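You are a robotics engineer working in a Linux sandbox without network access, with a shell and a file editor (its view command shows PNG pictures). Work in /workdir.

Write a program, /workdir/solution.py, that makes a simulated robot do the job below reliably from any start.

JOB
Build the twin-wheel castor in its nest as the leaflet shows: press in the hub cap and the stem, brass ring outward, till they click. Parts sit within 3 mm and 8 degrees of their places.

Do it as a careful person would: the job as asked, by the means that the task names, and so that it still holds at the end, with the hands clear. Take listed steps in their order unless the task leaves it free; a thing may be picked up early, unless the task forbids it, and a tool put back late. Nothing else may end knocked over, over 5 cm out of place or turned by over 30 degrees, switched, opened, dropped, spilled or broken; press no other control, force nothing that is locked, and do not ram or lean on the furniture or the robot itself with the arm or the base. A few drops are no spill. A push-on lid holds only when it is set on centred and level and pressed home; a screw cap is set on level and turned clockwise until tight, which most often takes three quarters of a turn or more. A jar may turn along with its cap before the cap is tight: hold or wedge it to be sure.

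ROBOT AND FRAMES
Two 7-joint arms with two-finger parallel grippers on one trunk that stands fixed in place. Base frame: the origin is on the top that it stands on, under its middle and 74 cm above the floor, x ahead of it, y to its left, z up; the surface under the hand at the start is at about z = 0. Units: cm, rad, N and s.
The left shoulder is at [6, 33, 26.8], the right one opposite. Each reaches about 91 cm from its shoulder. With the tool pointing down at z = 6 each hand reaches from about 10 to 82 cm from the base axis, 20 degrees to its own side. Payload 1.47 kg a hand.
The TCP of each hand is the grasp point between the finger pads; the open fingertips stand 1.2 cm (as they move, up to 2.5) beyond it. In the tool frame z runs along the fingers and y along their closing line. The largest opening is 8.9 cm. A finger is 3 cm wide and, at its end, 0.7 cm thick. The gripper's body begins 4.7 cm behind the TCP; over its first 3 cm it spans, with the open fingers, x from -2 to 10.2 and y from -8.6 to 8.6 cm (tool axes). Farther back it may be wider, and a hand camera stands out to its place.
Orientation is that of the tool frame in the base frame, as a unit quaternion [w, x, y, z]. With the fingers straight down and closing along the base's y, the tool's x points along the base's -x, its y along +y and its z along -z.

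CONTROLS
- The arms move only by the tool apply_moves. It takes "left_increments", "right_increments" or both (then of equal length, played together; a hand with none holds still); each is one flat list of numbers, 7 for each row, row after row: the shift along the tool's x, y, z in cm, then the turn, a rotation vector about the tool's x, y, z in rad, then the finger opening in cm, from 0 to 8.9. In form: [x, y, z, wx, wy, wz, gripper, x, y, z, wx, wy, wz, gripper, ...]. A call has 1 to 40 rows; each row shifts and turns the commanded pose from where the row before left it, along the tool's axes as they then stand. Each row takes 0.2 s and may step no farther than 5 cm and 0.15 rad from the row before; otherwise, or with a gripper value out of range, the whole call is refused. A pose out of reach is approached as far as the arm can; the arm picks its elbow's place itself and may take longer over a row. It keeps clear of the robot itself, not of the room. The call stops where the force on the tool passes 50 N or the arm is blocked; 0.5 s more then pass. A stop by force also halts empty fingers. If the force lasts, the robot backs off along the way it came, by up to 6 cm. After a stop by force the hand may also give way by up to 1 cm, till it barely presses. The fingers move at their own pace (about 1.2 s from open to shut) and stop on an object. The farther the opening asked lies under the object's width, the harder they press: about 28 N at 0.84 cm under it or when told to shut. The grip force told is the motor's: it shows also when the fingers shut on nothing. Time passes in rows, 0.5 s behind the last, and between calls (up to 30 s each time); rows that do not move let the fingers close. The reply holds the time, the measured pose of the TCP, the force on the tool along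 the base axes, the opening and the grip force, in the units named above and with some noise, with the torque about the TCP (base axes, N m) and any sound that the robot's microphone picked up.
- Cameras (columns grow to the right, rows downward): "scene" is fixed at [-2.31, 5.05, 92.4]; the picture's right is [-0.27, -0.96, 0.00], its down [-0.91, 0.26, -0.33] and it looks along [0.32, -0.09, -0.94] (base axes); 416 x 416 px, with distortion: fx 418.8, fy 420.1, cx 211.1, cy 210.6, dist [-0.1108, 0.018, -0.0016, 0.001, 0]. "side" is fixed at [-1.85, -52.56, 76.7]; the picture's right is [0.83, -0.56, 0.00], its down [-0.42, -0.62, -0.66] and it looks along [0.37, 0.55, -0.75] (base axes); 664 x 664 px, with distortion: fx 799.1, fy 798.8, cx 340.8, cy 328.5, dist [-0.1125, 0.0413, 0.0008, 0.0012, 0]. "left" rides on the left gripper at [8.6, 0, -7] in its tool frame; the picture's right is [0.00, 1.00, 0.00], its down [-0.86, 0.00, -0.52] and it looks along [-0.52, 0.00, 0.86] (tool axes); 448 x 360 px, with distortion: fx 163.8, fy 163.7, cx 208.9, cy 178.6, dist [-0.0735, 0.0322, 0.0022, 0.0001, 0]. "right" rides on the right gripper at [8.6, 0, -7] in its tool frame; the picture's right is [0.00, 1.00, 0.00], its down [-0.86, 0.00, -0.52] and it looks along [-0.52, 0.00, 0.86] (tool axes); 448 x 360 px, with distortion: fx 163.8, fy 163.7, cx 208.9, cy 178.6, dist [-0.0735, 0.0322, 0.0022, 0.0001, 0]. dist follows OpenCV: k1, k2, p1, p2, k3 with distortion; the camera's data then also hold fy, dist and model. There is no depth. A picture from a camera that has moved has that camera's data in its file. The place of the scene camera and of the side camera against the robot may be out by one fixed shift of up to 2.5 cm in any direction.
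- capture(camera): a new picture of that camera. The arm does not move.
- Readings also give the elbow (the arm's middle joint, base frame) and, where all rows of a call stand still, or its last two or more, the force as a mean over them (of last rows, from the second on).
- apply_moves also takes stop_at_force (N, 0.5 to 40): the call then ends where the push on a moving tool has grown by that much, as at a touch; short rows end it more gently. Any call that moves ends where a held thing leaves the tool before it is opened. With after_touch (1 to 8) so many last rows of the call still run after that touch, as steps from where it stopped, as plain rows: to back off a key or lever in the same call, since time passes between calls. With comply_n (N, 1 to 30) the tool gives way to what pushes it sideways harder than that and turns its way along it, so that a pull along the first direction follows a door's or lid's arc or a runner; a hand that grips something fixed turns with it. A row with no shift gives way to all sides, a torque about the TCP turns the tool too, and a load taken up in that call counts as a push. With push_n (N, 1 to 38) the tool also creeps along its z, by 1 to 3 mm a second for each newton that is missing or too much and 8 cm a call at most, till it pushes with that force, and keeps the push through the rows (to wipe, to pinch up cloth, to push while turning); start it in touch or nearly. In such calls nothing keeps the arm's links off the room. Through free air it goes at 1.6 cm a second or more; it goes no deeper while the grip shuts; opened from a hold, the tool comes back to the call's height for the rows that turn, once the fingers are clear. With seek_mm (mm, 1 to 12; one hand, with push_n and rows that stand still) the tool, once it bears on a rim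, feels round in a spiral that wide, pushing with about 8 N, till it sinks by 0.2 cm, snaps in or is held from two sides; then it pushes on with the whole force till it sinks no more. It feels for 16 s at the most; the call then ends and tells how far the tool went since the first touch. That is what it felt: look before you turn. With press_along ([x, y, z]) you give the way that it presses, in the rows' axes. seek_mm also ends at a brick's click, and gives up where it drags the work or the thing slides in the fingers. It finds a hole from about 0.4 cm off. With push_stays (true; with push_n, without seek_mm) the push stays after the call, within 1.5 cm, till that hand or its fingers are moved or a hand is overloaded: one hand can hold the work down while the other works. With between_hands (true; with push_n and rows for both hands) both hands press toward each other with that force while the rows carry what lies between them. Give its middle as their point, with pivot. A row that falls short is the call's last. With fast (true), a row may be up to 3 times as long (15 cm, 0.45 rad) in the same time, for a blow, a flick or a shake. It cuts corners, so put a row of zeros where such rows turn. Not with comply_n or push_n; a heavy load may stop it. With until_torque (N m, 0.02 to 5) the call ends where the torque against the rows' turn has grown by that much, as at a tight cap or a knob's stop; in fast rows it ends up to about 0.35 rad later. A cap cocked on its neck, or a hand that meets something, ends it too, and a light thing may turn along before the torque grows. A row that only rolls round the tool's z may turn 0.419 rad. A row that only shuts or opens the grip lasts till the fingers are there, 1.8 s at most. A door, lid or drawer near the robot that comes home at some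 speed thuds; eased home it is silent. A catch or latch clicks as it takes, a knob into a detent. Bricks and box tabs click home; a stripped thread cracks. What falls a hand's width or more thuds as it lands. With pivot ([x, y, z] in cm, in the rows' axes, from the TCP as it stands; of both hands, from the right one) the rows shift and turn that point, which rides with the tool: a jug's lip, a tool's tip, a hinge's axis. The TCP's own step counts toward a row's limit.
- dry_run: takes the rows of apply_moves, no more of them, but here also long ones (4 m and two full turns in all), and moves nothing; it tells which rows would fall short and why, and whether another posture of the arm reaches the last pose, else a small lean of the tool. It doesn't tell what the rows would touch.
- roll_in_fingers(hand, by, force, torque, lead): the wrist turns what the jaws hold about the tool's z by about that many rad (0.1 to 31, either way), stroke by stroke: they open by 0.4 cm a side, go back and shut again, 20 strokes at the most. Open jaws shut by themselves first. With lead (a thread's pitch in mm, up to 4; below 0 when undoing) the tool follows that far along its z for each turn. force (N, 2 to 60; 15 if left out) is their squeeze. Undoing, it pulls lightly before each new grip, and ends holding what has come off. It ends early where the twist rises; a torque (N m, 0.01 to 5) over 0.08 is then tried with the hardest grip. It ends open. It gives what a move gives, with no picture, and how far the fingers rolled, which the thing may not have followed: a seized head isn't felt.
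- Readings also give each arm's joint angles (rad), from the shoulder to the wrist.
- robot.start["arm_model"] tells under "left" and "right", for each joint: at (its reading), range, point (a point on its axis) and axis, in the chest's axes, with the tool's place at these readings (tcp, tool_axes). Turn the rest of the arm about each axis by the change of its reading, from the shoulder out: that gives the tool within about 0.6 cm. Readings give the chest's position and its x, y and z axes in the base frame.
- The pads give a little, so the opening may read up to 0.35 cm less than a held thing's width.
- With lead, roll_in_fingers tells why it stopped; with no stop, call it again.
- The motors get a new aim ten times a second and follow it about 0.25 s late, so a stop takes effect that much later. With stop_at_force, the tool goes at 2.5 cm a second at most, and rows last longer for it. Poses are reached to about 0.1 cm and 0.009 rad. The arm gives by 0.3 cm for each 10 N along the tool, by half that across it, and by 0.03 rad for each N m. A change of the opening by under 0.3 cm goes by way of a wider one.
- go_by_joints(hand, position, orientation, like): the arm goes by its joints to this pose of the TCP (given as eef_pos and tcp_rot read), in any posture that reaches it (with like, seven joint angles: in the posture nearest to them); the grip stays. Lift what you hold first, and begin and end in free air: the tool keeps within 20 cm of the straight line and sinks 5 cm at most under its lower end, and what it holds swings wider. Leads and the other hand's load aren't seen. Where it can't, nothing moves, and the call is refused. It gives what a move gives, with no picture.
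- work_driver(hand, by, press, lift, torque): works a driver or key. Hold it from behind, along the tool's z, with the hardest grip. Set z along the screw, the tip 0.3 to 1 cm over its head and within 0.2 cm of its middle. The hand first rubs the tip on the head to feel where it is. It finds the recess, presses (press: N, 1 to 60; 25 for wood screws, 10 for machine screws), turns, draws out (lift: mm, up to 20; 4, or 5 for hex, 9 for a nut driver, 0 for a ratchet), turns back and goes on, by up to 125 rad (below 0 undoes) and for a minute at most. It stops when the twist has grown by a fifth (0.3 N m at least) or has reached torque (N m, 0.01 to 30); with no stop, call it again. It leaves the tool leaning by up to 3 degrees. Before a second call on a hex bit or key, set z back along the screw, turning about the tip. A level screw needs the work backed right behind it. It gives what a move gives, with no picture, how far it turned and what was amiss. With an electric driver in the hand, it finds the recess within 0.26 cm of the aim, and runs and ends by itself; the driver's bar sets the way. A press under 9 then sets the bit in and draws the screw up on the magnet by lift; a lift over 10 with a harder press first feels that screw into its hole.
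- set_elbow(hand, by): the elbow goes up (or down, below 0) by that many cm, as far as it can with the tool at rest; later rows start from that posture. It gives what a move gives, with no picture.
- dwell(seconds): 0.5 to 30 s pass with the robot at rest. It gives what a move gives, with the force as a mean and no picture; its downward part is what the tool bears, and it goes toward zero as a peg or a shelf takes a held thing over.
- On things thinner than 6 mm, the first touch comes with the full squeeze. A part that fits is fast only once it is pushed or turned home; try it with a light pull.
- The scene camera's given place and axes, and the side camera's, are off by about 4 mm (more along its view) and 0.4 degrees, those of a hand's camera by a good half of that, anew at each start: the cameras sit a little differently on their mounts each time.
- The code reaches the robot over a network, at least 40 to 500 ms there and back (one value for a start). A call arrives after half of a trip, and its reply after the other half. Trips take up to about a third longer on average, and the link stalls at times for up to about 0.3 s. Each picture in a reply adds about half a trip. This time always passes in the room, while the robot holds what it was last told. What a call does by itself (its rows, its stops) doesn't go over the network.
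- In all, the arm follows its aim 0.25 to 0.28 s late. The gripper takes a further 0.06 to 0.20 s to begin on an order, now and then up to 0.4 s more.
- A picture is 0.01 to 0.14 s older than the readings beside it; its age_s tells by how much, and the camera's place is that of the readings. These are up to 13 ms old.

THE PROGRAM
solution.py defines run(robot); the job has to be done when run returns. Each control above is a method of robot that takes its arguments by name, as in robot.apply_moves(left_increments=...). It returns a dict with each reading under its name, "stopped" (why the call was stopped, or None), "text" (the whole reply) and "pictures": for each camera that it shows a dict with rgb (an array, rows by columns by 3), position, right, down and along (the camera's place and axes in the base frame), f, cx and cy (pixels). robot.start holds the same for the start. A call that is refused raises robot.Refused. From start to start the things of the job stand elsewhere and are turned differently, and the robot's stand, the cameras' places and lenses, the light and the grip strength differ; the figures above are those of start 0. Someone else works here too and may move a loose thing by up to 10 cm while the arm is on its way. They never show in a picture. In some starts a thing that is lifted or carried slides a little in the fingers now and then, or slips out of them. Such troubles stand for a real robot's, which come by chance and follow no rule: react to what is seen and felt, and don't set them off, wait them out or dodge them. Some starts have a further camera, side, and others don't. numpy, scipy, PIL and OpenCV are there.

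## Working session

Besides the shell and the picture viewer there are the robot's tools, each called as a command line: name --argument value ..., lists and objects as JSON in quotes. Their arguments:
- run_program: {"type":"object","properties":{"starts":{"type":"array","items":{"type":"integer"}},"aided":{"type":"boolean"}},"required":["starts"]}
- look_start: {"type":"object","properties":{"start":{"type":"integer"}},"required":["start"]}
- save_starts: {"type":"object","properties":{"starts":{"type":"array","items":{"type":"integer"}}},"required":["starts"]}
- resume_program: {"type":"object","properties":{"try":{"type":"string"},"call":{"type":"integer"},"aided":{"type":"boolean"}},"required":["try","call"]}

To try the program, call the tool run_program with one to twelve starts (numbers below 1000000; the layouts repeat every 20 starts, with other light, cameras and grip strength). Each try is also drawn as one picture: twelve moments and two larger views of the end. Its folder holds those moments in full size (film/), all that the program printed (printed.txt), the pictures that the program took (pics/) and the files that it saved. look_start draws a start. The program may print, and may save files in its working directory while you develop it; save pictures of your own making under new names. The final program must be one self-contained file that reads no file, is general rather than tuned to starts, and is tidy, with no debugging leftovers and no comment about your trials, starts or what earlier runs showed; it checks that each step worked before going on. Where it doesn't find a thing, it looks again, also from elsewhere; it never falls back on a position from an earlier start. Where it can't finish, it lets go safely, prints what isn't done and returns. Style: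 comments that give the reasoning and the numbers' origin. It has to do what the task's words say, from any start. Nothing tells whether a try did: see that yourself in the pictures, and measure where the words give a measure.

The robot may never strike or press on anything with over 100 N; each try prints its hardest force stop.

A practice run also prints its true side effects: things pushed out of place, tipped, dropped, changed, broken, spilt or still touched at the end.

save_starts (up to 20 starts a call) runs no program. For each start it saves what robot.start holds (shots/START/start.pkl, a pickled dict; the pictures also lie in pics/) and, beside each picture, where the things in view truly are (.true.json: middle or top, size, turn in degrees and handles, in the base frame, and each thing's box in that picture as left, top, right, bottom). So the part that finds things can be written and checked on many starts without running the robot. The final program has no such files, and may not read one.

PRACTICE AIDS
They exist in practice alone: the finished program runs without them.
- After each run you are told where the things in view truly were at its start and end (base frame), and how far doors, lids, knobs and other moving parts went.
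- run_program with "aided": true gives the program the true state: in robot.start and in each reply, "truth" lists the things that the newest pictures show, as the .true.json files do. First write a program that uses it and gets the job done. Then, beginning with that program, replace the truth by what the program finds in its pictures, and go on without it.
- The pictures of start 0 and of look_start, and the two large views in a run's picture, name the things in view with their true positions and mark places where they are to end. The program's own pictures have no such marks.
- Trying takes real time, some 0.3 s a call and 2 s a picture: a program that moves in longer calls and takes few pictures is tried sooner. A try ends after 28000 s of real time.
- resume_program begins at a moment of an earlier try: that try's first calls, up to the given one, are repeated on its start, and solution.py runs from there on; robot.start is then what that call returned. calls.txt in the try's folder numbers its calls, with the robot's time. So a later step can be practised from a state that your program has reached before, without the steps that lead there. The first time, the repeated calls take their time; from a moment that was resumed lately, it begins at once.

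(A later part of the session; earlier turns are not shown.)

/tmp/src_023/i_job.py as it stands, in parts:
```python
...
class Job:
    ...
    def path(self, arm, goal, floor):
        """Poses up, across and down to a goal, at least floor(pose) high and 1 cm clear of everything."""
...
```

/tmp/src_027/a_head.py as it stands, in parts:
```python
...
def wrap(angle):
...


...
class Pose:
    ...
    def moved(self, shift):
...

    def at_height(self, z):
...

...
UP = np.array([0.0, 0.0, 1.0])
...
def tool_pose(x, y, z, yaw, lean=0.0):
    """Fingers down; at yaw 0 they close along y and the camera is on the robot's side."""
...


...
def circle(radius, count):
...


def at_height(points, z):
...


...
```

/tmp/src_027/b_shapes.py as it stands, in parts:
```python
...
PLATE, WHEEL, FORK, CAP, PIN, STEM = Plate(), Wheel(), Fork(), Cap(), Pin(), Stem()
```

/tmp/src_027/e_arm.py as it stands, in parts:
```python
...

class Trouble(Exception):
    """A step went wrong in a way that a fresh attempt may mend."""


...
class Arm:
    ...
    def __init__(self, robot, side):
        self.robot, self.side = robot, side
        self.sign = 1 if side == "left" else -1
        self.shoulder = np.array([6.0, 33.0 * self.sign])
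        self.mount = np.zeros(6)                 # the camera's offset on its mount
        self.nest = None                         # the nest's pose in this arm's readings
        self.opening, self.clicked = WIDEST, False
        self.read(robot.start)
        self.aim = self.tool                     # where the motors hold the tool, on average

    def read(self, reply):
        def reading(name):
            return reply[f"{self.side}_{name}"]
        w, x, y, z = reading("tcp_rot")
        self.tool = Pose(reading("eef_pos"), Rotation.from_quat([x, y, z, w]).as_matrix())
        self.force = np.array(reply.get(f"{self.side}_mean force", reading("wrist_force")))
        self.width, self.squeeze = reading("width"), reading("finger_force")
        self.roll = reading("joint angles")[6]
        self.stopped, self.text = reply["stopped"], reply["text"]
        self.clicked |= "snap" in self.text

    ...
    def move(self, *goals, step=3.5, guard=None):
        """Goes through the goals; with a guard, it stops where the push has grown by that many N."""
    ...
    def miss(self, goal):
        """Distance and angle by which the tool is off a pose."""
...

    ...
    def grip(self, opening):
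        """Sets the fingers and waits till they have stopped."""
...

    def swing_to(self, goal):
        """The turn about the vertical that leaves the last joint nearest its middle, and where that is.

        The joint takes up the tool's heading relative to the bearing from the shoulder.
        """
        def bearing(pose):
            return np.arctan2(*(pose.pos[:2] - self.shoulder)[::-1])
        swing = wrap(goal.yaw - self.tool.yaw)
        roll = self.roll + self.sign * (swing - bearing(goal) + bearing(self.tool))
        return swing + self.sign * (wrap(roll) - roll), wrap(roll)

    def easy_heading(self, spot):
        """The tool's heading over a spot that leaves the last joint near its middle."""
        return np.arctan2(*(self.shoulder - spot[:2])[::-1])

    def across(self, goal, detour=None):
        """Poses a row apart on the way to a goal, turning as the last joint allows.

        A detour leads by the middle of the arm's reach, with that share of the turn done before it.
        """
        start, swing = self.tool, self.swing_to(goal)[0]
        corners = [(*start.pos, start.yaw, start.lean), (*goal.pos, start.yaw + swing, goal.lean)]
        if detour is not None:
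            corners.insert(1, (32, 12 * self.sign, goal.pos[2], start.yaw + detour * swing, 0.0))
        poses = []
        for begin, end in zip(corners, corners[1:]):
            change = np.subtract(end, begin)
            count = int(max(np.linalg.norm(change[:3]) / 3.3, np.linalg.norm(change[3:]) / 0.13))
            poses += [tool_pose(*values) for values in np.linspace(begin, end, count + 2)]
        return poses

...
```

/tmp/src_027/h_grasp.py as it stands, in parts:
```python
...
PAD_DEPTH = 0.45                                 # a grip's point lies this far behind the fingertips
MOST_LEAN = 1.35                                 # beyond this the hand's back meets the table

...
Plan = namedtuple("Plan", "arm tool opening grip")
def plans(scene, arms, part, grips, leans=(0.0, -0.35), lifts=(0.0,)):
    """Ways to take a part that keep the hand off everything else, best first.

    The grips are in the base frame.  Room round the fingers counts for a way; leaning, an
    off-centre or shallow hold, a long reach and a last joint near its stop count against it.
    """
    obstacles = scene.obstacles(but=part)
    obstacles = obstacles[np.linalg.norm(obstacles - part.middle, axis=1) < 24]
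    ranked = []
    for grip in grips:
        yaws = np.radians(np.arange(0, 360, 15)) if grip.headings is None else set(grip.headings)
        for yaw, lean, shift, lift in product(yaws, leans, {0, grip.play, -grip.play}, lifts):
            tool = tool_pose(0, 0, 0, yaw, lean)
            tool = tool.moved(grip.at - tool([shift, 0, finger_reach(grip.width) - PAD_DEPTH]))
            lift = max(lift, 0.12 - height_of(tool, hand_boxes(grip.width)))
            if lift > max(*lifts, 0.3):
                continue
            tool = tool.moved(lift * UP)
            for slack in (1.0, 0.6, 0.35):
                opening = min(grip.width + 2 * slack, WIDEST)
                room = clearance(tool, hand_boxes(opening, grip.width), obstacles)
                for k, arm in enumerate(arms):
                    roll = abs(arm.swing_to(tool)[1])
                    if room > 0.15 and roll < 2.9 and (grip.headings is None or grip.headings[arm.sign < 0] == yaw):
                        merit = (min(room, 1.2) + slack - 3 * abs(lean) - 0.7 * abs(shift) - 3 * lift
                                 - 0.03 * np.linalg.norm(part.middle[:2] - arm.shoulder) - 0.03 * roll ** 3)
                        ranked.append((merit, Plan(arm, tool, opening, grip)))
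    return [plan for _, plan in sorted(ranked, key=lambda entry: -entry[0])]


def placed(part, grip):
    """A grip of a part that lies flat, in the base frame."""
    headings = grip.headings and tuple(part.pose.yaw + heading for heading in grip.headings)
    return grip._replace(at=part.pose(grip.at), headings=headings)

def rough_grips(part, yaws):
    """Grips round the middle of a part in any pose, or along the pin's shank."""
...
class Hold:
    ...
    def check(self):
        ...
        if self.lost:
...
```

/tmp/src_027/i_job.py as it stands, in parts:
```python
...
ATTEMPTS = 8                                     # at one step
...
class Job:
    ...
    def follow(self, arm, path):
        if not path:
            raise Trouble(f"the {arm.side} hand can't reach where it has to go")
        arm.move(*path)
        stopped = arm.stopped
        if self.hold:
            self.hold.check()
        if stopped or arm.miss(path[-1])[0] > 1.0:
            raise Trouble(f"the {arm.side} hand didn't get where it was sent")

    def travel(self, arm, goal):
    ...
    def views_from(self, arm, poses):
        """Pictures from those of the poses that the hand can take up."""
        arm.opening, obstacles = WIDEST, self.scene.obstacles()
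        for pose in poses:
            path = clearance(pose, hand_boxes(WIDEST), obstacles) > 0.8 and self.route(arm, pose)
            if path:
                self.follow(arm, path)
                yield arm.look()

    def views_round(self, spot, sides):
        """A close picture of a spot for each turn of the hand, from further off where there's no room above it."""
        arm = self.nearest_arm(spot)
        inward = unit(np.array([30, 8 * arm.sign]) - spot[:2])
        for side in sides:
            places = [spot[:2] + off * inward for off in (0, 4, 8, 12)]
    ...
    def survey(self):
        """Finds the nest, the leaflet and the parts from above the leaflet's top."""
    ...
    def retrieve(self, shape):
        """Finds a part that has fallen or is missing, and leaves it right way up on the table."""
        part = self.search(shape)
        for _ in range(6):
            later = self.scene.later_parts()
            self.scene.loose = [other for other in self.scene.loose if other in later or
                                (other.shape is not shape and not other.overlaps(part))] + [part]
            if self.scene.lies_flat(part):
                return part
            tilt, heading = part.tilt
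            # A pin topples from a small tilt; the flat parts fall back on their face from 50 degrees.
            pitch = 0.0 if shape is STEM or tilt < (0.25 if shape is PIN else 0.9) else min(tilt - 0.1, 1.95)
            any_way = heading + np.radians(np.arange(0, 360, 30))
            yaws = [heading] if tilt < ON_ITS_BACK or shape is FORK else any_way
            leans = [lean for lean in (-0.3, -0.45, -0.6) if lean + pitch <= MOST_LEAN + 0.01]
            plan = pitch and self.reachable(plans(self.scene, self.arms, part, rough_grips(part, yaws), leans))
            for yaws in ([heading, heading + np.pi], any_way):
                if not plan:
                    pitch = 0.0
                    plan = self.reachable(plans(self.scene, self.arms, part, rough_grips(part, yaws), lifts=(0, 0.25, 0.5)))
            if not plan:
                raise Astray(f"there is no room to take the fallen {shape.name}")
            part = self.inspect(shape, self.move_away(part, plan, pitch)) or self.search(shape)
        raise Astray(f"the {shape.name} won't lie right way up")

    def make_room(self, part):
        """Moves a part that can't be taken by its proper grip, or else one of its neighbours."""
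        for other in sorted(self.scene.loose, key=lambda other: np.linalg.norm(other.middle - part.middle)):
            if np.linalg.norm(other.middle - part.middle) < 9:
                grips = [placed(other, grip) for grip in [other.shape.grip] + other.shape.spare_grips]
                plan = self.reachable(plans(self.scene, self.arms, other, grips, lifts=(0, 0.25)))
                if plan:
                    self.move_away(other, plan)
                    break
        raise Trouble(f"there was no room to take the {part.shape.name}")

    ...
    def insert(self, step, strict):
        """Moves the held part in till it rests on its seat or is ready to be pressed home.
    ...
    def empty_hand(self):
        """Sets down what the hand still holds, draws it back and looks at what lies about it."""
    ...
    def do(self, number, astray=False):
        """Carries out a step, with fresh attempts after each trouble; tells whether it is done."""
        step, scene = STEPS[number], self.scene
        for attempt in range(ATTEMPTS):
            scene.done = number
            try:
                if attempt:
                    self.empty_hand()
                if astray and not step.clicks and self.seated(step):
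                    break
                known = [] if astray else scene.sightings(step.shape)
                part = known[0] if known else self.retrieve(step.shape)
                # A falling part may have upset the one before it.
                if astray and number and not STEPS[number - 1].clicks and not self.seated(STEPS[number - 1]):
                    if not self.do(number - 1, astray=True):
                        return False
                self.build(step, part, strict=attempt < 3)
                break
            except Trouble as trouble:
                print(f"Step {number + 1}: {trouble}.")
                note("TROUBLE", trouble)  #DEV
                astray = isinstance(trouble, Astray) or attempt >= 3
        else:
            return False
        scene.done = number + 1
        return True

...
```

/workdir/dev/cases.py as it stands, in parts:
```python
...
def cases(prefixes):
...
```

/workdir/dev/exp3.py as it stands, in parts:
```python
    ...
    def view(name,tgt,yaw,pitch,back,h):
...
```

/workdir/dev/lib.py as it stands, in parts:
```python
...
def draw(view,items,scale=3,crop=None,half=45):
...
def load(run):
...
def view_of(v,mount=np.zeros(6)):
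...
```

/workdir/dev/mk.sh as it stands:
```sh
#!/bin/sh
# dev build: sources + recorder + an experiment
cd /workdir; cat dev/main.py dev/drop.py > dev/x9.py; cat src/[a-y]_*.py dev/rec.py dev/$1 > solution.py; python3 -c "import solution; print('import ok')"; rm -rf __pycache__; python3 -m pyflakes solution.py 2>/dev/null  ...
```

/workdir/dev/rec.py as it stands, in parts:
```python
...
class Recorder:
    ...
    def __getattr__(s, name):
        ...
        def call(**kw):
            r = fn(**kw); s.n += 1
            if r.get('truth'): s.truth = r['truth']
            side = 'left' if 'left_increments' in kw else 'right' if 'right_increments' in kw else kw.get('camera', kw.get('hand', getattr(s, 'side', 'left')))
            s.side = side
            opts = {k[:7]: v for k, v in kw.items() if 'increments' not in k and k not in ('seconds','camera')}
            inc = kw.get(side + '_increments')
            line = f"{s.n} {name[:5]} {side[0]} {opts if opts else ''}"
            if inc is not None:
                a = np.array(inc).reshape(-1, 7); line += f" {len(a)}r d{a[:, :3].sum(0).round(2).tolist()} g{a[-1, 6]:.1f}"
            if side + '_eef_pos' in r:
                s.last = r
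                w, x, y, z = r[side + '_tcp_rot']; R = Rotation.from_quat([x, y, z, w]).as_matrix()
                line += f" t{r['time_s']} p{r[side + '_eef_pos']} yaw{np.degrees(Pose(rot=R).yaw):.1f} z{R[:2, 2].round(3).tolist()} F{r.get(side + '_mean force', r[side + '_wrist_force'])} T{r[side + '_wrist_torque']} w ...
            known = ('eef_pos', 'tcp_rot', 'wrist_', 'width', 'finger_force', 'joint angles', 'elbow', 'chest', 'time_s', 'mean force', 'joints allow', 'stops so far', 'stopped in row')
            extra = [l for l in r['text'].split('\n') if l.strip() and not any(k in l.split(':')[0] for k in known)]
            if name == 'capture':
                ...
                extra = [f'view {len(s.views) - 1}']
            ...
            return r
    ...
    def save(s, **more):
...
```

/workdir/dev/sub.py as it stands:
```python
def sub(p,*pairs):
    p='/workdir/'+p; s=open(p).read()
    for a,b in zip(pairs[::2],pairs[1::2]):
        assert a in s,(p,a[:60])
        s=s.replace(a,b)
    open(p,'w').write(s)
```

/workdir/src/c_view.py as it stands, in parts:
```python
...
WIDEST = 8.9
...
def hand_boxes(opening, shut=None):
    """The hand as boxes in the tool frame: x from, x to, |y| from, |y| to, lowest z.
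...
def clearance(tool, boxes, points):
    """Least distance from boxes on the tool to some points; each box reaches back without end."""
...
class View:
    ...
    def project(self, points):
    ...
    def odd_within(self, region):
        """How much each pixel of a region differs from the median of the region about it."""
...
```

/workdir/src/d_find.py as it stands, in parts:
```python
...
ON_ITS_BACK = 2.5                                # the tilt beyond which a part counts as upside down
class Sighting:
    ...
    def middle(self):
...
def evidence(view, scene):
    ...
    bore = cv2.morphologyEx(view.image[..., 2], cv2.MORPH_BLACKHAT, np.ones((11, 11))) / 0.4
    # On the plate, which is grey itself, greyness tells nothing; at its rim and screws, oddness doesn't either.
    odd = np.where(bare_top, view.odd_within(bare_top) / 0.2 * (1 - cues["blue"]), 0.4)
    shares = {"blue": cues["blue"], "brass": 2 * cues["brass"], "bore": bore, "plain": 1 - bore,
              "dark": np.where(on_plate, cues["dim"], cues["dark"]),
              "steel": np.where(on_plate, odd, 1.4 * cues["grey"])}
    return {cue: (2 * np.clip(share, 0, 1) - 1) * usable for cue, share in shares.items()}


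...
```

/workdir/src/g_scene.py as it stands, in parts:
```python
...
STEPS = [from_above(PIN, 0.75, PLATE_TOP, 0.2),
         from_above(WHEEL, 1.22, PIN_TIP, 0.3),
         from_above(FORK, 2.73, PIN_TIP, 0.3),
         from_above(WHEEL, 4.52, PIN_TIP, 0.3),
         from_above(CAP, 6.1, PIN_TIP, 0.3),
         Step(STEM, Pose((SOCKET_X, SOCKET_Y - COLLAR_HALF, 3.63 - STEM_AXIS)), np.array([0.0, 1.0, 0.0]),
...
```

View /workdir/v/b.png

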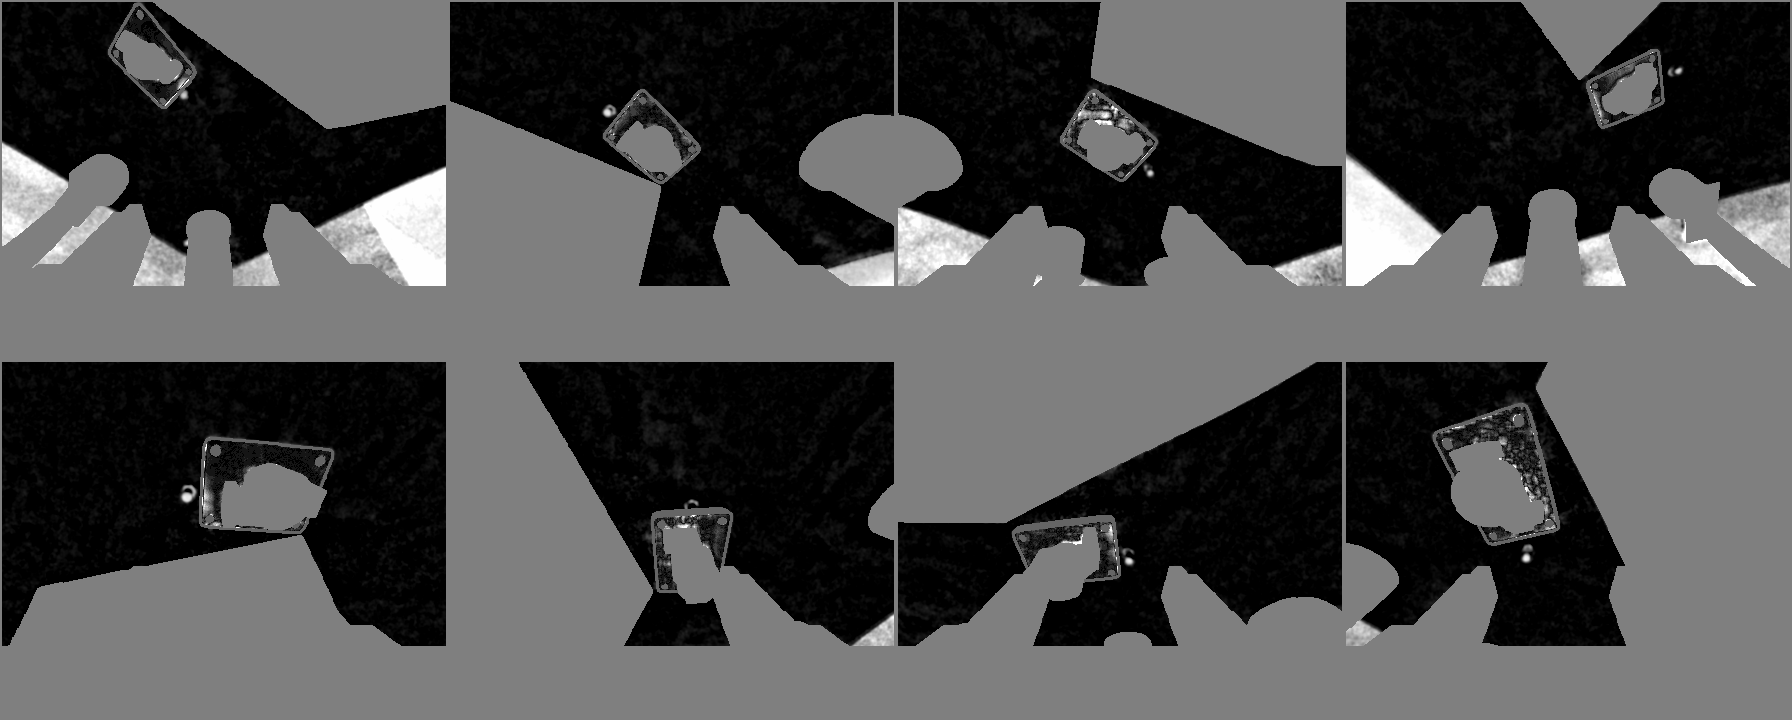

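```bash
cd /workdir/dev; python3 - <<'E'
from sub import sub
sub('src/d_find.py','''    # On the plate, which is grey itself, greyness tells nothing; at its rim and screws, oddness doesn't either.
    odd = np.where(bare_top, view.odd_within(bare_top) / 0.2 * (1 - cues["blue"]), 0.4)
''','''    # Steel mirrors what is about it, and on the grey plate greyness tells nothing; but it stands out
    # from its surroundings.  So do the plate's own rim and screws, which are therefore left undecided.
    steel = np.where(on_plate, np.where(bare_top, view.odd_within(bare_top) / 0.2, 0.4),
                     np.maximum(1.4 * cues["grey"], view.odd_within(~on_plate & (usable > 0)) / 0.25))
''','''              "dark": np.where(on_plate, cues["dim"], cues["dark"]),
              "steel": np.where(on_plate, odd, 1.4 * cues["grey"])}''','''              "dark": np.where(on_plate, cues["dim"], cues["dark"]), "steel": steel * (1 - cues["blue"])}''')
E
python3 t_st.py & python3 t_any.py 023 0 2 4 8 9 12 14 16; wait; python3 - <<'E'
import sys; sys.path.insert(0,'/workdir/dev')
from t_any import *
c=cases(['023'])[9]; print(c['t'], c['run'], c['idx'])
E
```

```text
[[28.8, -1.5, 2.9], [7.2, -0.2, 0.8], [30.2, 1.8, 7.1], [10.5, 38.5, 0.8]]
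[[28.8, -1.5, 2.9], [7.8, 0.0, 1.5], [30.2, 2.0, 7.1]]
[[28.8, -1.5, 2.2], [7.2, -0.5, 0.8], [30.0, 0.5, 3.6], [30.5, 5.0, 1.5]]
[28.8 -1.4  1.9] 0.625945199434884 (np.float64(1.5354735994726476), np.float64(-2.616878520683108))
[0] 1 0 axle pin spot [ 2.6 -0.2  0.7] q 0.52 err [-0.  -0.1 -0.2] tilt 100 true 99 19.2 s
[0] 4 2 stem spot [ 0.4 -0.4  0.8] q 0.77 err [-0.1 -0.1 -0.3] tilt 3 true 90 13.2 s
[0] 1 4 axle pin spot [-2.  -1.7  1.1] q 0.31 err [-0.1  0.  -0.3] tilt 102 true 103 17.2 s
[0] 4 8 stem spot [0.4 0.1 0.1] q 0.8 err [ 0.  -0.1 -0.5] tilt 8 true 90 10.5 s
[] 0 9 hub cap spot [9. 9. 9.] q 0.0 err [ 9.4 10.9 12.2] tilt 86 true 82 14.9 s
[0] 1 12 axle pin spot [2.1 1.6 0.8] q 0.53 err [ 0.1 -0.1 -0.2] tilt 114 true 112 13.1 s
[0] 4 14 stem spot [0.  0.  0.1] q 0.71 err [-0.1 -0.2 -0.3] tilt 5 true 90 9.2 s
[0] 4 16 stem spot [ 0.2 -0.1  0.8] q 0.77 err [-0.1 -0.2 -0.3] tilt 4 true 90 10.9 s
{'name': 'hub cap', 'centre': [62.6, -26.6, 1.2], 'size': [2.4, 2.4, 1.1], 'yaw': 119.0, 'tilt': 82, 'foot_top_z': [-0.5, 2.8]} 023_start13 [33, 34, 35, 36]
```

View /workdir/v/b.png

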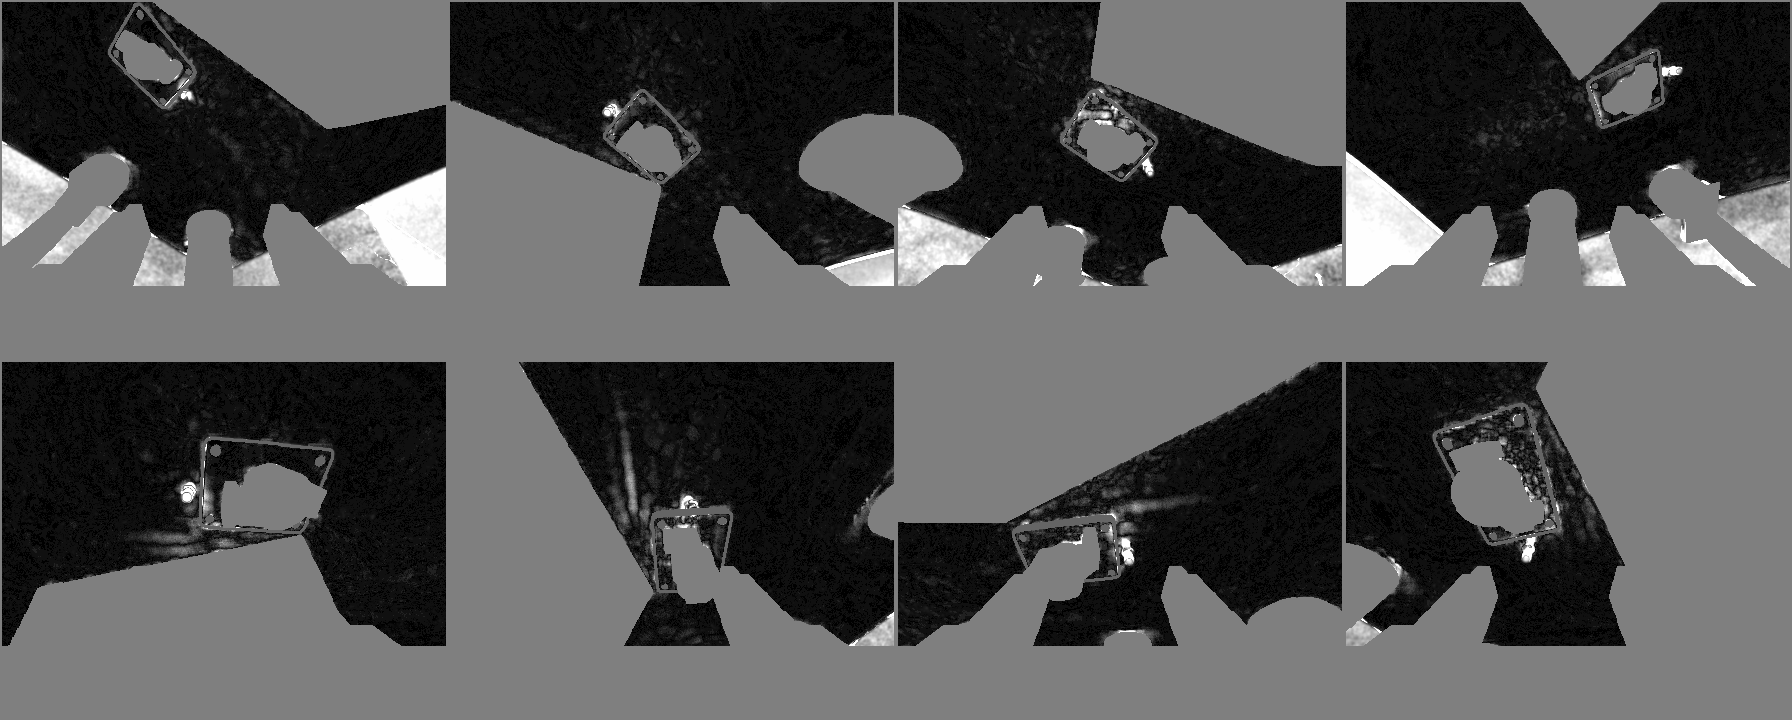

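```bash
cd /workdir/dev; cat > t_q.py <<'E'
from lib import *
d=load('027_start19'); ims=[]
for i in (43,44,45,46):
    r=d['views'][i]; v=view_of(r,d['mounts'][r['side']]); im=draw(v,[],2)
    for rad,z,c in ((5.2,0,(255,0,0)),(6.2,0,(255,255,0)),(6.2,1,(0,0,255))):
        for uv in v.project(at_height(circle(rad,40)[0],z)): cv2.circle(im,tuple(int(x) for x in np.round((uv+.5)*2-.5)),1,c,-1)
    ims.append(im); print(v.tool.pos.round(),round(np.degrees(v.tool.yaw)))
Image.fromarray(np.vstack([np.hstack(ims[:2]),np.hstack(ims[2:])])).resize((1344,1080)).save('/workdir/v/a.png')
E
python3 t_q.py
```

```text
[10. -7. 12.] 135
[14. -7. 12.] -151
[10. -7. 12.] -56
[14. -7. 12.] 18
```

View /workdir/v/a.png

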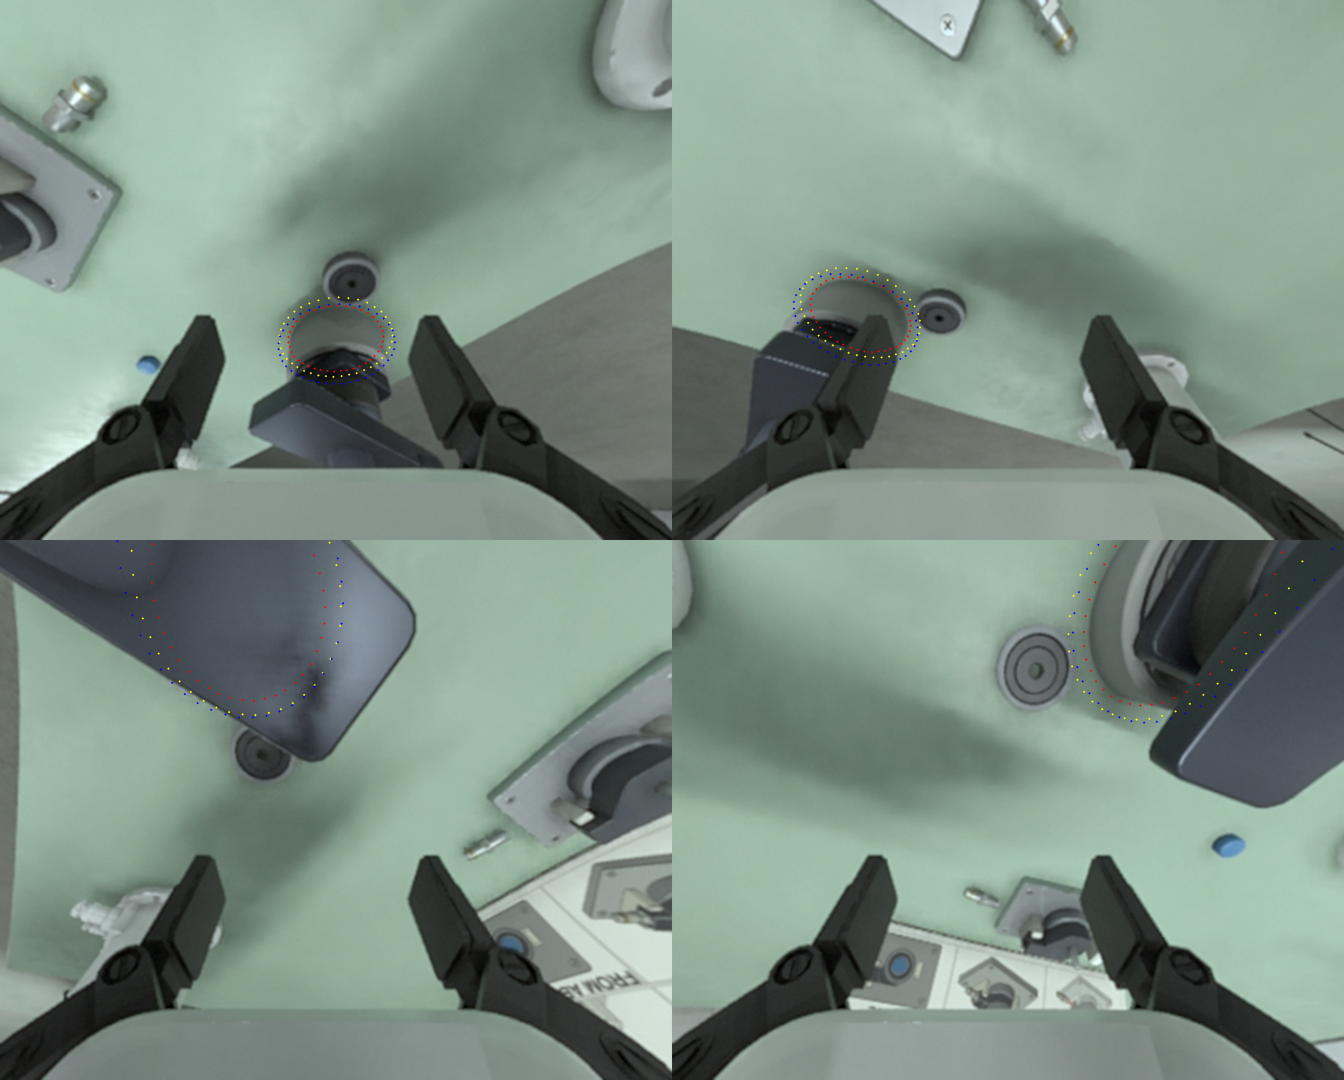

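```bash
cd /workdir/dev; python3 - <<'E'
from sub import sub
sub('dev/rec.py',''' j7 {r[side + '_joint angles'][6]:.2f}"''',''' j{np.round(r[side + '_joint angles'], 1).tolist()}"''')
sub('src/e_arm.py','''        self.roll = reading("joint angles")[6]
''','''        self.joints = reading("joint angles")
''','''        def bearing(pose):
            return np.arctan2(*(pose.pos[:2] - self.shoulder)[::-1])
        swing = wrap(goal.yaw - self.tool.yaw)
        roll = self.roll + self.sign * (swing - bearing(goal) + bearing(self.tool))
''','''        swing = wrap(goal.yaw - self.tool.yaw)
        roll = self.joints[6] + self.sign * (swing - self.easy_heading(goal.pos) + self.easy_heading(self.tool.pos))
''','''    def across(self''','''    def untwist(self):
        """Brings the elbow back into the upright plane through the tool, which stays where it is."""
        heading = self.easy_heading(self.tool.pos)
        like = [-self.sign * wrap(heading + np.pi), -0.5, 0, 2.4, 0, 1.3, self.sign * wrap(self.tool.yaw - heading)]
        quaternion = np.roll(Rotation.from_matrix(self.tool.rot).as_quat(), 1)
        self.read(self.robot.go_by_joints(hand=self.side, position=self.tool.pos.tolist(),
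                                          orientation=quaternion.tolist(), like=[float(angle) for angle in like]))
        self.aim = self.tool

    def across(self''')
E
cat main.py > x11.py; cat >> x11.py <<'E'
def _run(robot):
    job = Job(robot); job.survey()
    for arm in job.arms:
        s = arm.sign
        def J(t): print(arm.side[0], t, arm.tool.pos.round().tolist(), np.round(arm.joints, 1).tolist())
        for park, un in (((22, 52, 25, np.pi/2), 0), ((22, 52, 25, np.pi/2), 1), ((34, 46, 27, 2.9), 0), ((34, 46, 27, 2.9), 1)):
            job.travel(arm, tool_pose(park[0], park[1] * s, park[2], park[3] * s)); J('park')
            if un: arm.untwist(); J('untw')
            job.travel(arm, tool_pose(34, 14 * s, 11, 2.4 * s)); 
            job.travel(arm, tool_pose(28, -14 * s, 14, 1.57 * s)); J('nest')
        job.park(arm)
E
./mk.sh x11.py
```

```text
import ok
```

run_program --starts '[13]' --aided true

```text
start 13: the program ran to its end; ended at 20 s after 9 calls; force stops 0; side effects: none; picture: runs/028_start13/film.png
truly, at the start (base frame, cm): axle pin middle [26.1, 6.4, 3.0], turned -156.0 degrees; tyred wheel middle [31.6, 26.1, 0.8], turned 91.0 degrees; tyred wheel middle [12.8, 2.8, 0.8], turned 22.0 degrees; castor fork middle [18.8, 41.3, 0.9], turned 152.0 degrees; hub cap middle [37.2, -14.1, 0.6], turned -68.0 degrees; castor stem middle [36.0, -3.4, 0.7], turned -42.0 degrees; leaflet middle [54.3, 23.4, 13.3], turned -75.0 degrees
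truly, at the end (base frame, cm): axle pin middle [26.1, 6.4, 3.0], turned -156.0 degrees; tyred wheel middle [31.6, 26.1, 0.8], turned 91.0 degrees; tyred wheel middle [12.8, 2.8, 0.8], turned 22.0 degrees; castor fork middle [18.8, 41.3, 0.9], turned 152.0 degrees; hub cap middle [37.2, -14.1, 0.6], turned -68.0 degrees; castor stem middle [36.0, -3.4, 0.7], turned -42.0 degrees; leaflet middle [54.3, 23.4, 13.3], turned -75.0 degrees
py", line 1757, in _run
    job = Job(robot); job.survey()
                      ~~~~~~~~~~^^
  File "solution.py", line 1354, in survey
    self.park(self.arms[0])
    ~~~~~~~~~^^^^^^^^^^^^^^
  File "solution.py", line 1268, in park
    self.travel(arm, tool_pose(22, 52 * arm.sign, 25, arm.sign * np.pi / 2))
    ~~~~~~~~~~~^^^^^^^^^^^^^^^^^^^^^^^^^^^^^^^^^^^^^^^^^^^^^^^^^^^^^^^^^^^^^
  File "solution.py", line 1313, in travel
    self.follow(arm, self.route(arm, goal))
    ~~~~~~~~~~~^^^^^^^^^^^^^^^^^^^^^^^^^^^^
  File "solution.py", line 1304, in follow
    raise Trouble(f"the {arm.side} hand can't reach where it has to go")
<run_path>.Trouble: the left hand can't reach where it has to go
```

```bash
cd /workdir; cut -c1-330 runs/028_start13/log.txt; grep -m8 "dry_r" runs/027_start13/log.txt | cut -c1-250
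```

```text
1 apply r  8r d[16.99, -2.6, -1.1] g2.0 t2.2 p[26.96, -17.06, 29.0] yaw-0.2 z[-0.002, 0.002] F[-0.9, 0.7, -0.3] T[-0.02, 0.02, 0.01] w2.02 f0.1 j[1.3, -0.9, -0.4, 2.5, -0.3, 1.5, -2.1]
2 apply l  6r d[12.83, -2.55, -0.36] g2.0 t4.1 p[27.03, 21.12, 28.92] yaw-0.0 z[0.006, 0.0] F[0.2, 0.0, -0.1] T[0.02, -0.01, -0.02] w1.97 f0.1 j[0.7, -0.9, -0.1, 2.5, -0.1, 1.4, -2.5]
3 dwell l  t5.2 p[27.01, 21.11, 28.97] yaw-0.0 z[0.004, -0.002] F[-0.02, -0.06, -0.08] T[-0.01, 0.02, 0.01] w1.97 f0.1 j[0.7, -0.9, -0.1, 2.5, -0.1, 1.4, -2.5]
4 captu l  | view 0
5 dwell l  t6.7 p[27.01, 21.11, 28.97] yaw-0.0 z[0.004, -0.002] F[-0.11, -0.06, 0.02] T[-0.01, -0.01, 0.0] w1.97 f0.0 j[0.7, -0.9, -0.1, 2.5, -0.1, 1.4, -2.5]
6 captu r  | view 1
7 dry_r l  22r d[6.43, -6.65, 3.94] g2.0 | left hand would fall short: row 8, 9, 10, 11, 12, 13, 14, 15, 16, 17, 18, 19, 20, 21, 22 (row 8: joint 2, 7 at its end (1 is at the shoulder); short by 0.7 cm and 0.105 rad; another posture of the arm reaches the last pose)
8 dry_r l  24r d[2.79, -18.66, 3.99] g2.0 | left hand would fall short: row 11, 12, 13, 14, 15, 16, 17, 18, 19, 20, 21, 22, 23, 24 (row 11: joint 2, 7 at its end (1 is at the shoulder); short by 1.1 cm and 0.105 rad; another posture of the arm reaches the last pose)
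9 dry_r l  29r d[-41.24, 12.92, 3.98] g2.0 | left hand would fall short: row 10, 11, 12, 13, 14, 15, 16, 17, 18, 19, 20, 21, 22, 23, 24, 25, 26, 27, 28, 29 (row 10: joint 2, 7 at its end (1 is at the shoulder); short by 0.7 cm and 0.262 rad; another posture of the arm reaches the last pose)
7 dry_r l  15r d[-15.05, 23.94, 3.99] g2.0 | every row is in reach
9 dry_r r  13r d[3.8, 33.3, 11.99] g8.9 | every row is in reach
13 dry_r r  5r d[-0.04, -0.07, 7.03] g8.9 | every row is in reach
17 dry_r r  15r d[-0.0, -0.02, 0.01] g8.9 | every row is in reach
21 dry_r r  15r d[-0.03, -0.0, -7.03] g8.9 | every row is in reach
25 dry_r r  5r d[-0.06, -0.02, 7.04] g8.9 | every row is in reach
29 dry_r r  15r d[-0.02, 0.04, 0.0] g8.9 | every row is in reach
33 dry_r r  29r d[5.56, 38.48, -15.05] g8.9 | every row is in reach
```

```bash
cd /workdir/dev; python3 - <<'E'
from sub import sub
sub('src/e_arm.py','''self.easy_heading(goal.pos) + self.easy_heading(self.tool.pos))''','''self.bearing(goal.pos) + self.bearing(self.tool.pos))''',
'''    def swing_to(self''','''    def bearing(self, spot):
        return np.arctan2(*(spot[:2] - self.shoulder)[::-1])

    def swing_to(self''',
'''        return np.arctan2(*(self.shoulder - spot[:2])[::-1])''','''        return wrap(self.bearing(spot) + np.pi)''',
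'''        heading = self.easy_heading(self.tool.pos)
        like = [-self.sign * wrap(heading + np.pi), -0.5, 0, 2.4, 0, 1.3, self.sign * wrap(self.tool.yaw - heading)]
''','''        roll = self.sign * wrap(self.tool.yaw - self.easy_heading(self.tool.pos))
        like = [-self.sign * self.bearing(self.tool.pos), -0.5, 0, 2.4, 0, 1.3, roll]
''')
E
./mk.sh x11.py
```

```text
import ok
```

run_program --starts '[13]' --aided true

```text
start 13: the program ran to its end; ended at 223 s after 116 calls; force stops 0; side effects: none; picture: runs/029_start13/film.png
truly, at the start (base frame, cm): axle pin middle [26.1, 6.4, 3.0], turned -156.0 degrees; tyred wheel middle [31.6, 26.1, 0.8], turned 91.0 degrees; tyred wheel middle [12.8, 2.8, 0.8], turned 22.0 degrees; castor fork middle [18.8, 41.3, 0.9], turned 152.0 degrees; hub cap middle [37.2, -14.1, 0.6], turned -68.0 degrees; castor stem middle [36.0, -3.4, 0.7], turned -42.0 degrees; leaflet middle [54.3, 23.4, 13.3], turned -75.0 degrees
truly, at the end (base frame, cm): axle pin middle [26.1, 6.4, 3.0], turned -156.0 degrees; tyred wheel middle [31.6, 26.1, 0.8], turned 91.0 degrees; tyred wheel middle [12.8, 2.8, 0.8], turned 22.0 degrees; castor fork middle [18.8, 41.3, 0.9], turned 152.0 degrees; hub cap middle [37.2, -14.1, 0.6], turned -68.0 degrees; castor stem middle [36.0, -3.4, 0.7], turned -42.0 degrees
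r park [22.0, -52.0, 25.0] [1.9, 0.9, -2.9, 2.6, 0.2, 1.3, -2.7]
r nest [28.0, 14.0, 14.0] [2.3, 0.9, -1.5, 1.9, 1.0, 1.3, -1.1]
r park [22.0, -52.0, 25.0] [2.0, 0.8, -2.9, 2.6, 0.2, 1.3, -2.6]
r untw [22.0, -52.0, 25.0] [-0.8, -0.8, -0.0, 2.6, -0.0, 1.3, -2.4]
r nest [28.0, 14.0, 14.0] [-1.0, -0.5, 2.0, 2.0, 0.6, 1.0, -0.8]
r park [34.0, -46.0, 27.0] [-0.8, -0.6, 0.3, 2.4, 0.2, 1.3, -0.9]
r nest [28.0, 14.0, 14.0] [-1.1, -0.4, 2.1, 2.0, 0.4, 1.0, -0.7]
r park [34.0, -46.0, 27.0] [-2.3, 1.1, 2.3, 2.4, -0.7, 1.6, 0.0]
r untw [34.0, -46.0, 27.0] [-0.4, -0.6, -0.0, 2.4, 0.0, 1.3, -0.7]
r nest [28.0, 14.0, 14.0] [0.4, 0.4, 0.8, 2.0, -0.3, 0.9, -0.2]
l park [22.0, 52.0, 25.0] [-0.1, -1.0, -0.6, 2.6, -0.5, 1.5, -1.9]
l nest [28.0, -14.0, 14.0] [0.8, 0.3, 0.4, 2.0, -0.1, 0.9, -0.3]
l park [22.0, 52.0, 25.0] [-0.1, -1.0, -0.6, 2.6, -0.5, 1.5, -1.9]
l untw [22.0, 52.0, 25.0] [-0.8, -0.8, -0.0, 2.6, -0.0, 1.3, -2.4]
l nest [28.0, -14.0, 14.0] [-1.0, -0.5, 2.0, 2.0, 0.5, 1.0, -0.8]
l park [34.0, 46.0, 27.0] [-0.8, -0.6, 0.3, 2.4, 0.2, 1.3, -0.9]
l nest [28.0, -14.0, 14.0] [-1.1, -0.5, 2.1, 2.0, 0.5, 1.0, -0.8]
l park [34.0, 46.0, 27.0] [-2.3, 1.0, 2.3, 2.4, -0.7, 1.6, 0.0]
l untw [34.0, 46.0, 27.0] [-0.4, -0.6, -0.0, 2.4, -0.0, 1.3, -0.7]
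l nest [28.0, -14.0, 14.0] [0.4, 0.4, 0.8, 2.0, -0.3, 0.9, -0.2]
```

```bash
cd /workdir/dev; python3 - <<'E'
from sub import sub
s=open('/workdir/src/e_arm.py').read()
a=s.index('    def untwist'); b=s.index('    def across(self')
s=s[:a]+'''    def has_room(self, tool):
        """Whether the elbow can fold far enough: the wrist, 25 cm behind the TCP, stays 19.5 cm from the shoulder."""
        return np.linalg.norm(tool([0, 0, -25])[:2] - self.shoulder) > 19.5

    @property
    def twisted(self):
        """Each round trip leaves joints 1 and 3 turned further against each other, towards their stops."""
        return abs(self.joints[0] - 0.5) > 1.4 or abs(self.joints[2]) > 1.5

    def untwist(self):
        """Takes up the posture for parking, with the tool staying where it is."""
        quaternion = np.roll(Rotation.from_matrix(self.tool.rot).as_quat(), 1)
        self.read(self.robot.go_by_joints(hand=self.side, position=self.tool.pos.tolist(),
                                          orientation=quaternion.tolist(), like=PARKED_JOINTS))
        self.aim = self.tool

'''+s[b:]
s=s.replace('''class Trouble(Exception):''','''PARKED_JOINTS = [-0.1, -1.0, -0.6, 2.6, -0.5, 1.5, -1.9]          # elbow up and back, alike for both arms


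class Trouble(Exception):''')
s=s.replace('''        self.opening, self.clicked = WIDEST, False
''','''        self.opening, self.clicked = WIDEST, False
        self.setbacks = 0                        # how often it has failed to reach in the present step
''')
open('/workdir/src/e_arm.py','w').write(s)
sub('src/h_grasp.py','''            tool = tool.moved(lift * UP)
            for slack in (1.0, 0.6, 0.35):
                opening = min(grip.width + 2 * slack, WIDEST)
                room = clearance(tool, hand_boxes(opening, grip.width), obstacles)
                for k, arm in enumerate(arms):
                    roll = abs(arm.swing_to(tool)[1])
                    if room > 0.15 and roll < 2.9 and (grip.headings is None or grip.headings[arm.sign < 0] == yaw):
                        merit = (min(room, 1.2) + slack - 3 * abs(lean) - 0.7 * abs(shift) - 3 * lift
                                 - 0.03 * np.linalg.norm(part.middle[:2] - arm.shoulder) - 0.03 * roll ** 3)
                        ranked.append((merit, Plan(arm, tool, opening, grip)))
    return [plan for _, plan in sorted(ranked, key=lambda entry: -entry[0])]
''','''            tool = tool.moved(lift * UP)
            for slack in (1.0, 0.6, 0.35):
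                opening = min(grip.width + 2 * slack, WIDEST)
                room = clearance(tool, hand_boxes(opening, grip.width), obstacles)
                for arm in arms:
                    roll = abs(arm.swing_to(tool)[1])
                    suits = grip.headings is None or grip.headings[arm.sign < 0] == yaw
                    if room > 0.15 and roll < 2.9 and suits and arm.has_room(tool):
                        merit = (min(room, 1.2) + slack - 3 * abs(lean) - 0.7 * abs(shift) - 3 * lift - arm.setbacks
                                 - 0.03 * np.linalg.norm(part.middle[:2] - arm.shoulder) - 0.03 * roll ** 3)
                        ranked.append((merit, (arm.side, round(yaw / 0.7), lean), Plan(arm, tool, opening, grip)))
    # Of ways that the arm would reach alike, only the best is kept.
    best = {}
    for _, likeness, plan in sorted(ranked, key=lambda entry: -entry[0]):
        best.setdefault(likeness, plan)
    return list(best.values())
''',
'''MOST_LEAN = 1.35 ''','''ALL_LEANS = (0.0, -0.35, 0.35, -0.7, 0.7)        # for parts in tight places
MOST_LEAN = 1.35 ''',
'''    off-centre or shallow hold, a long reach and a last joint near its stop count against it.''',
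'''    off-centre or shallow hold, a long reach, a last joint near its stop and setbacks count against it.''')
sub('src/i_job.py','''arm.sign * np.pi / 2))
        self.working = None
''','''arm.sign * np.pi / 2))
        if np.abs(np.subtract(arm.joints, PARKED_JOINTS)).max() > 0.6:
            arm.untwist()
        self.working = None
''',
'''        if not path:
            raise Trouble(f"the {arm.side} hand can't reach where it has to go")
        arm.move(*path)
        stopped = arm.stopped
        if self.hold:
            self.hold.check()
        if stopped or arm.miss(path[-1])[0] > 1.0:
            raise Trouble(f"the {arm.side} hand didn't get where it was sent")
''','''        if path:
            arm.move(*path)
        arrived = path and not arm.stopped and arm.miss(path[-1])[0] < 1.0
        if self.hold:
            self.hold.check()
        if not arrived:
            arm.setbacks += 1
            raise Trouble(f"the {arm.side} hand can't get where it has to go")
''',
'''            # A pin topples from a small tilt; the flat parts fall back on their face from 50 degrees.
            pitch = 0.0 if shape is STEM or tilt < (0.25 if shape is PIN else 0.9) else min(tilt - 0.1, 1.95)
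''','''            # A pin topples from a small tilt; the other parts fall back flat from 50 degrees.
            pitch = 0.0 if tilt < (0.25 if shape is PIN else 0.9) else min(tilt - 0.1, 1.95)
''',
'''            yaws = [heading] if tilt < ON_ITS_BACK or shape is FORK else any_way
''','''            yaws = any_way if shape is STEM or (tilt > ON_ITS_BACK and shape is not FORK) else [heading]
''',
'''rough_grips(part, yaws), lifts=(0, 0.25, 0.5)))''','''rough_grips(part, yaws), ALL_LEANS, (0, 0.25, 0.5)))''',
'''other, grips, lifts=(0, 0.25)))''','''other, grips, ALL_LEANS, (0, 0.25)))''',
'''        step, scene = STEPS[number], self.scene
        for attempt in range(ATTEMPTS):
            scene.done = number
            try:
                if attempt:
                    self.empty_hand()
''','''        step, scene = STEPS[number], self.scene
        for arm in self.arms:
            arm.setbacks = 0
        for attempt in range(ATTEMPTS):
            scene.done = number
            try:
                if attempt:
                    self.empty_hand()
                if self.working and self.working.twisted:
                    self.park(self.working)
''')
E
./mk.sh main.py
```

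```text
import ok
```

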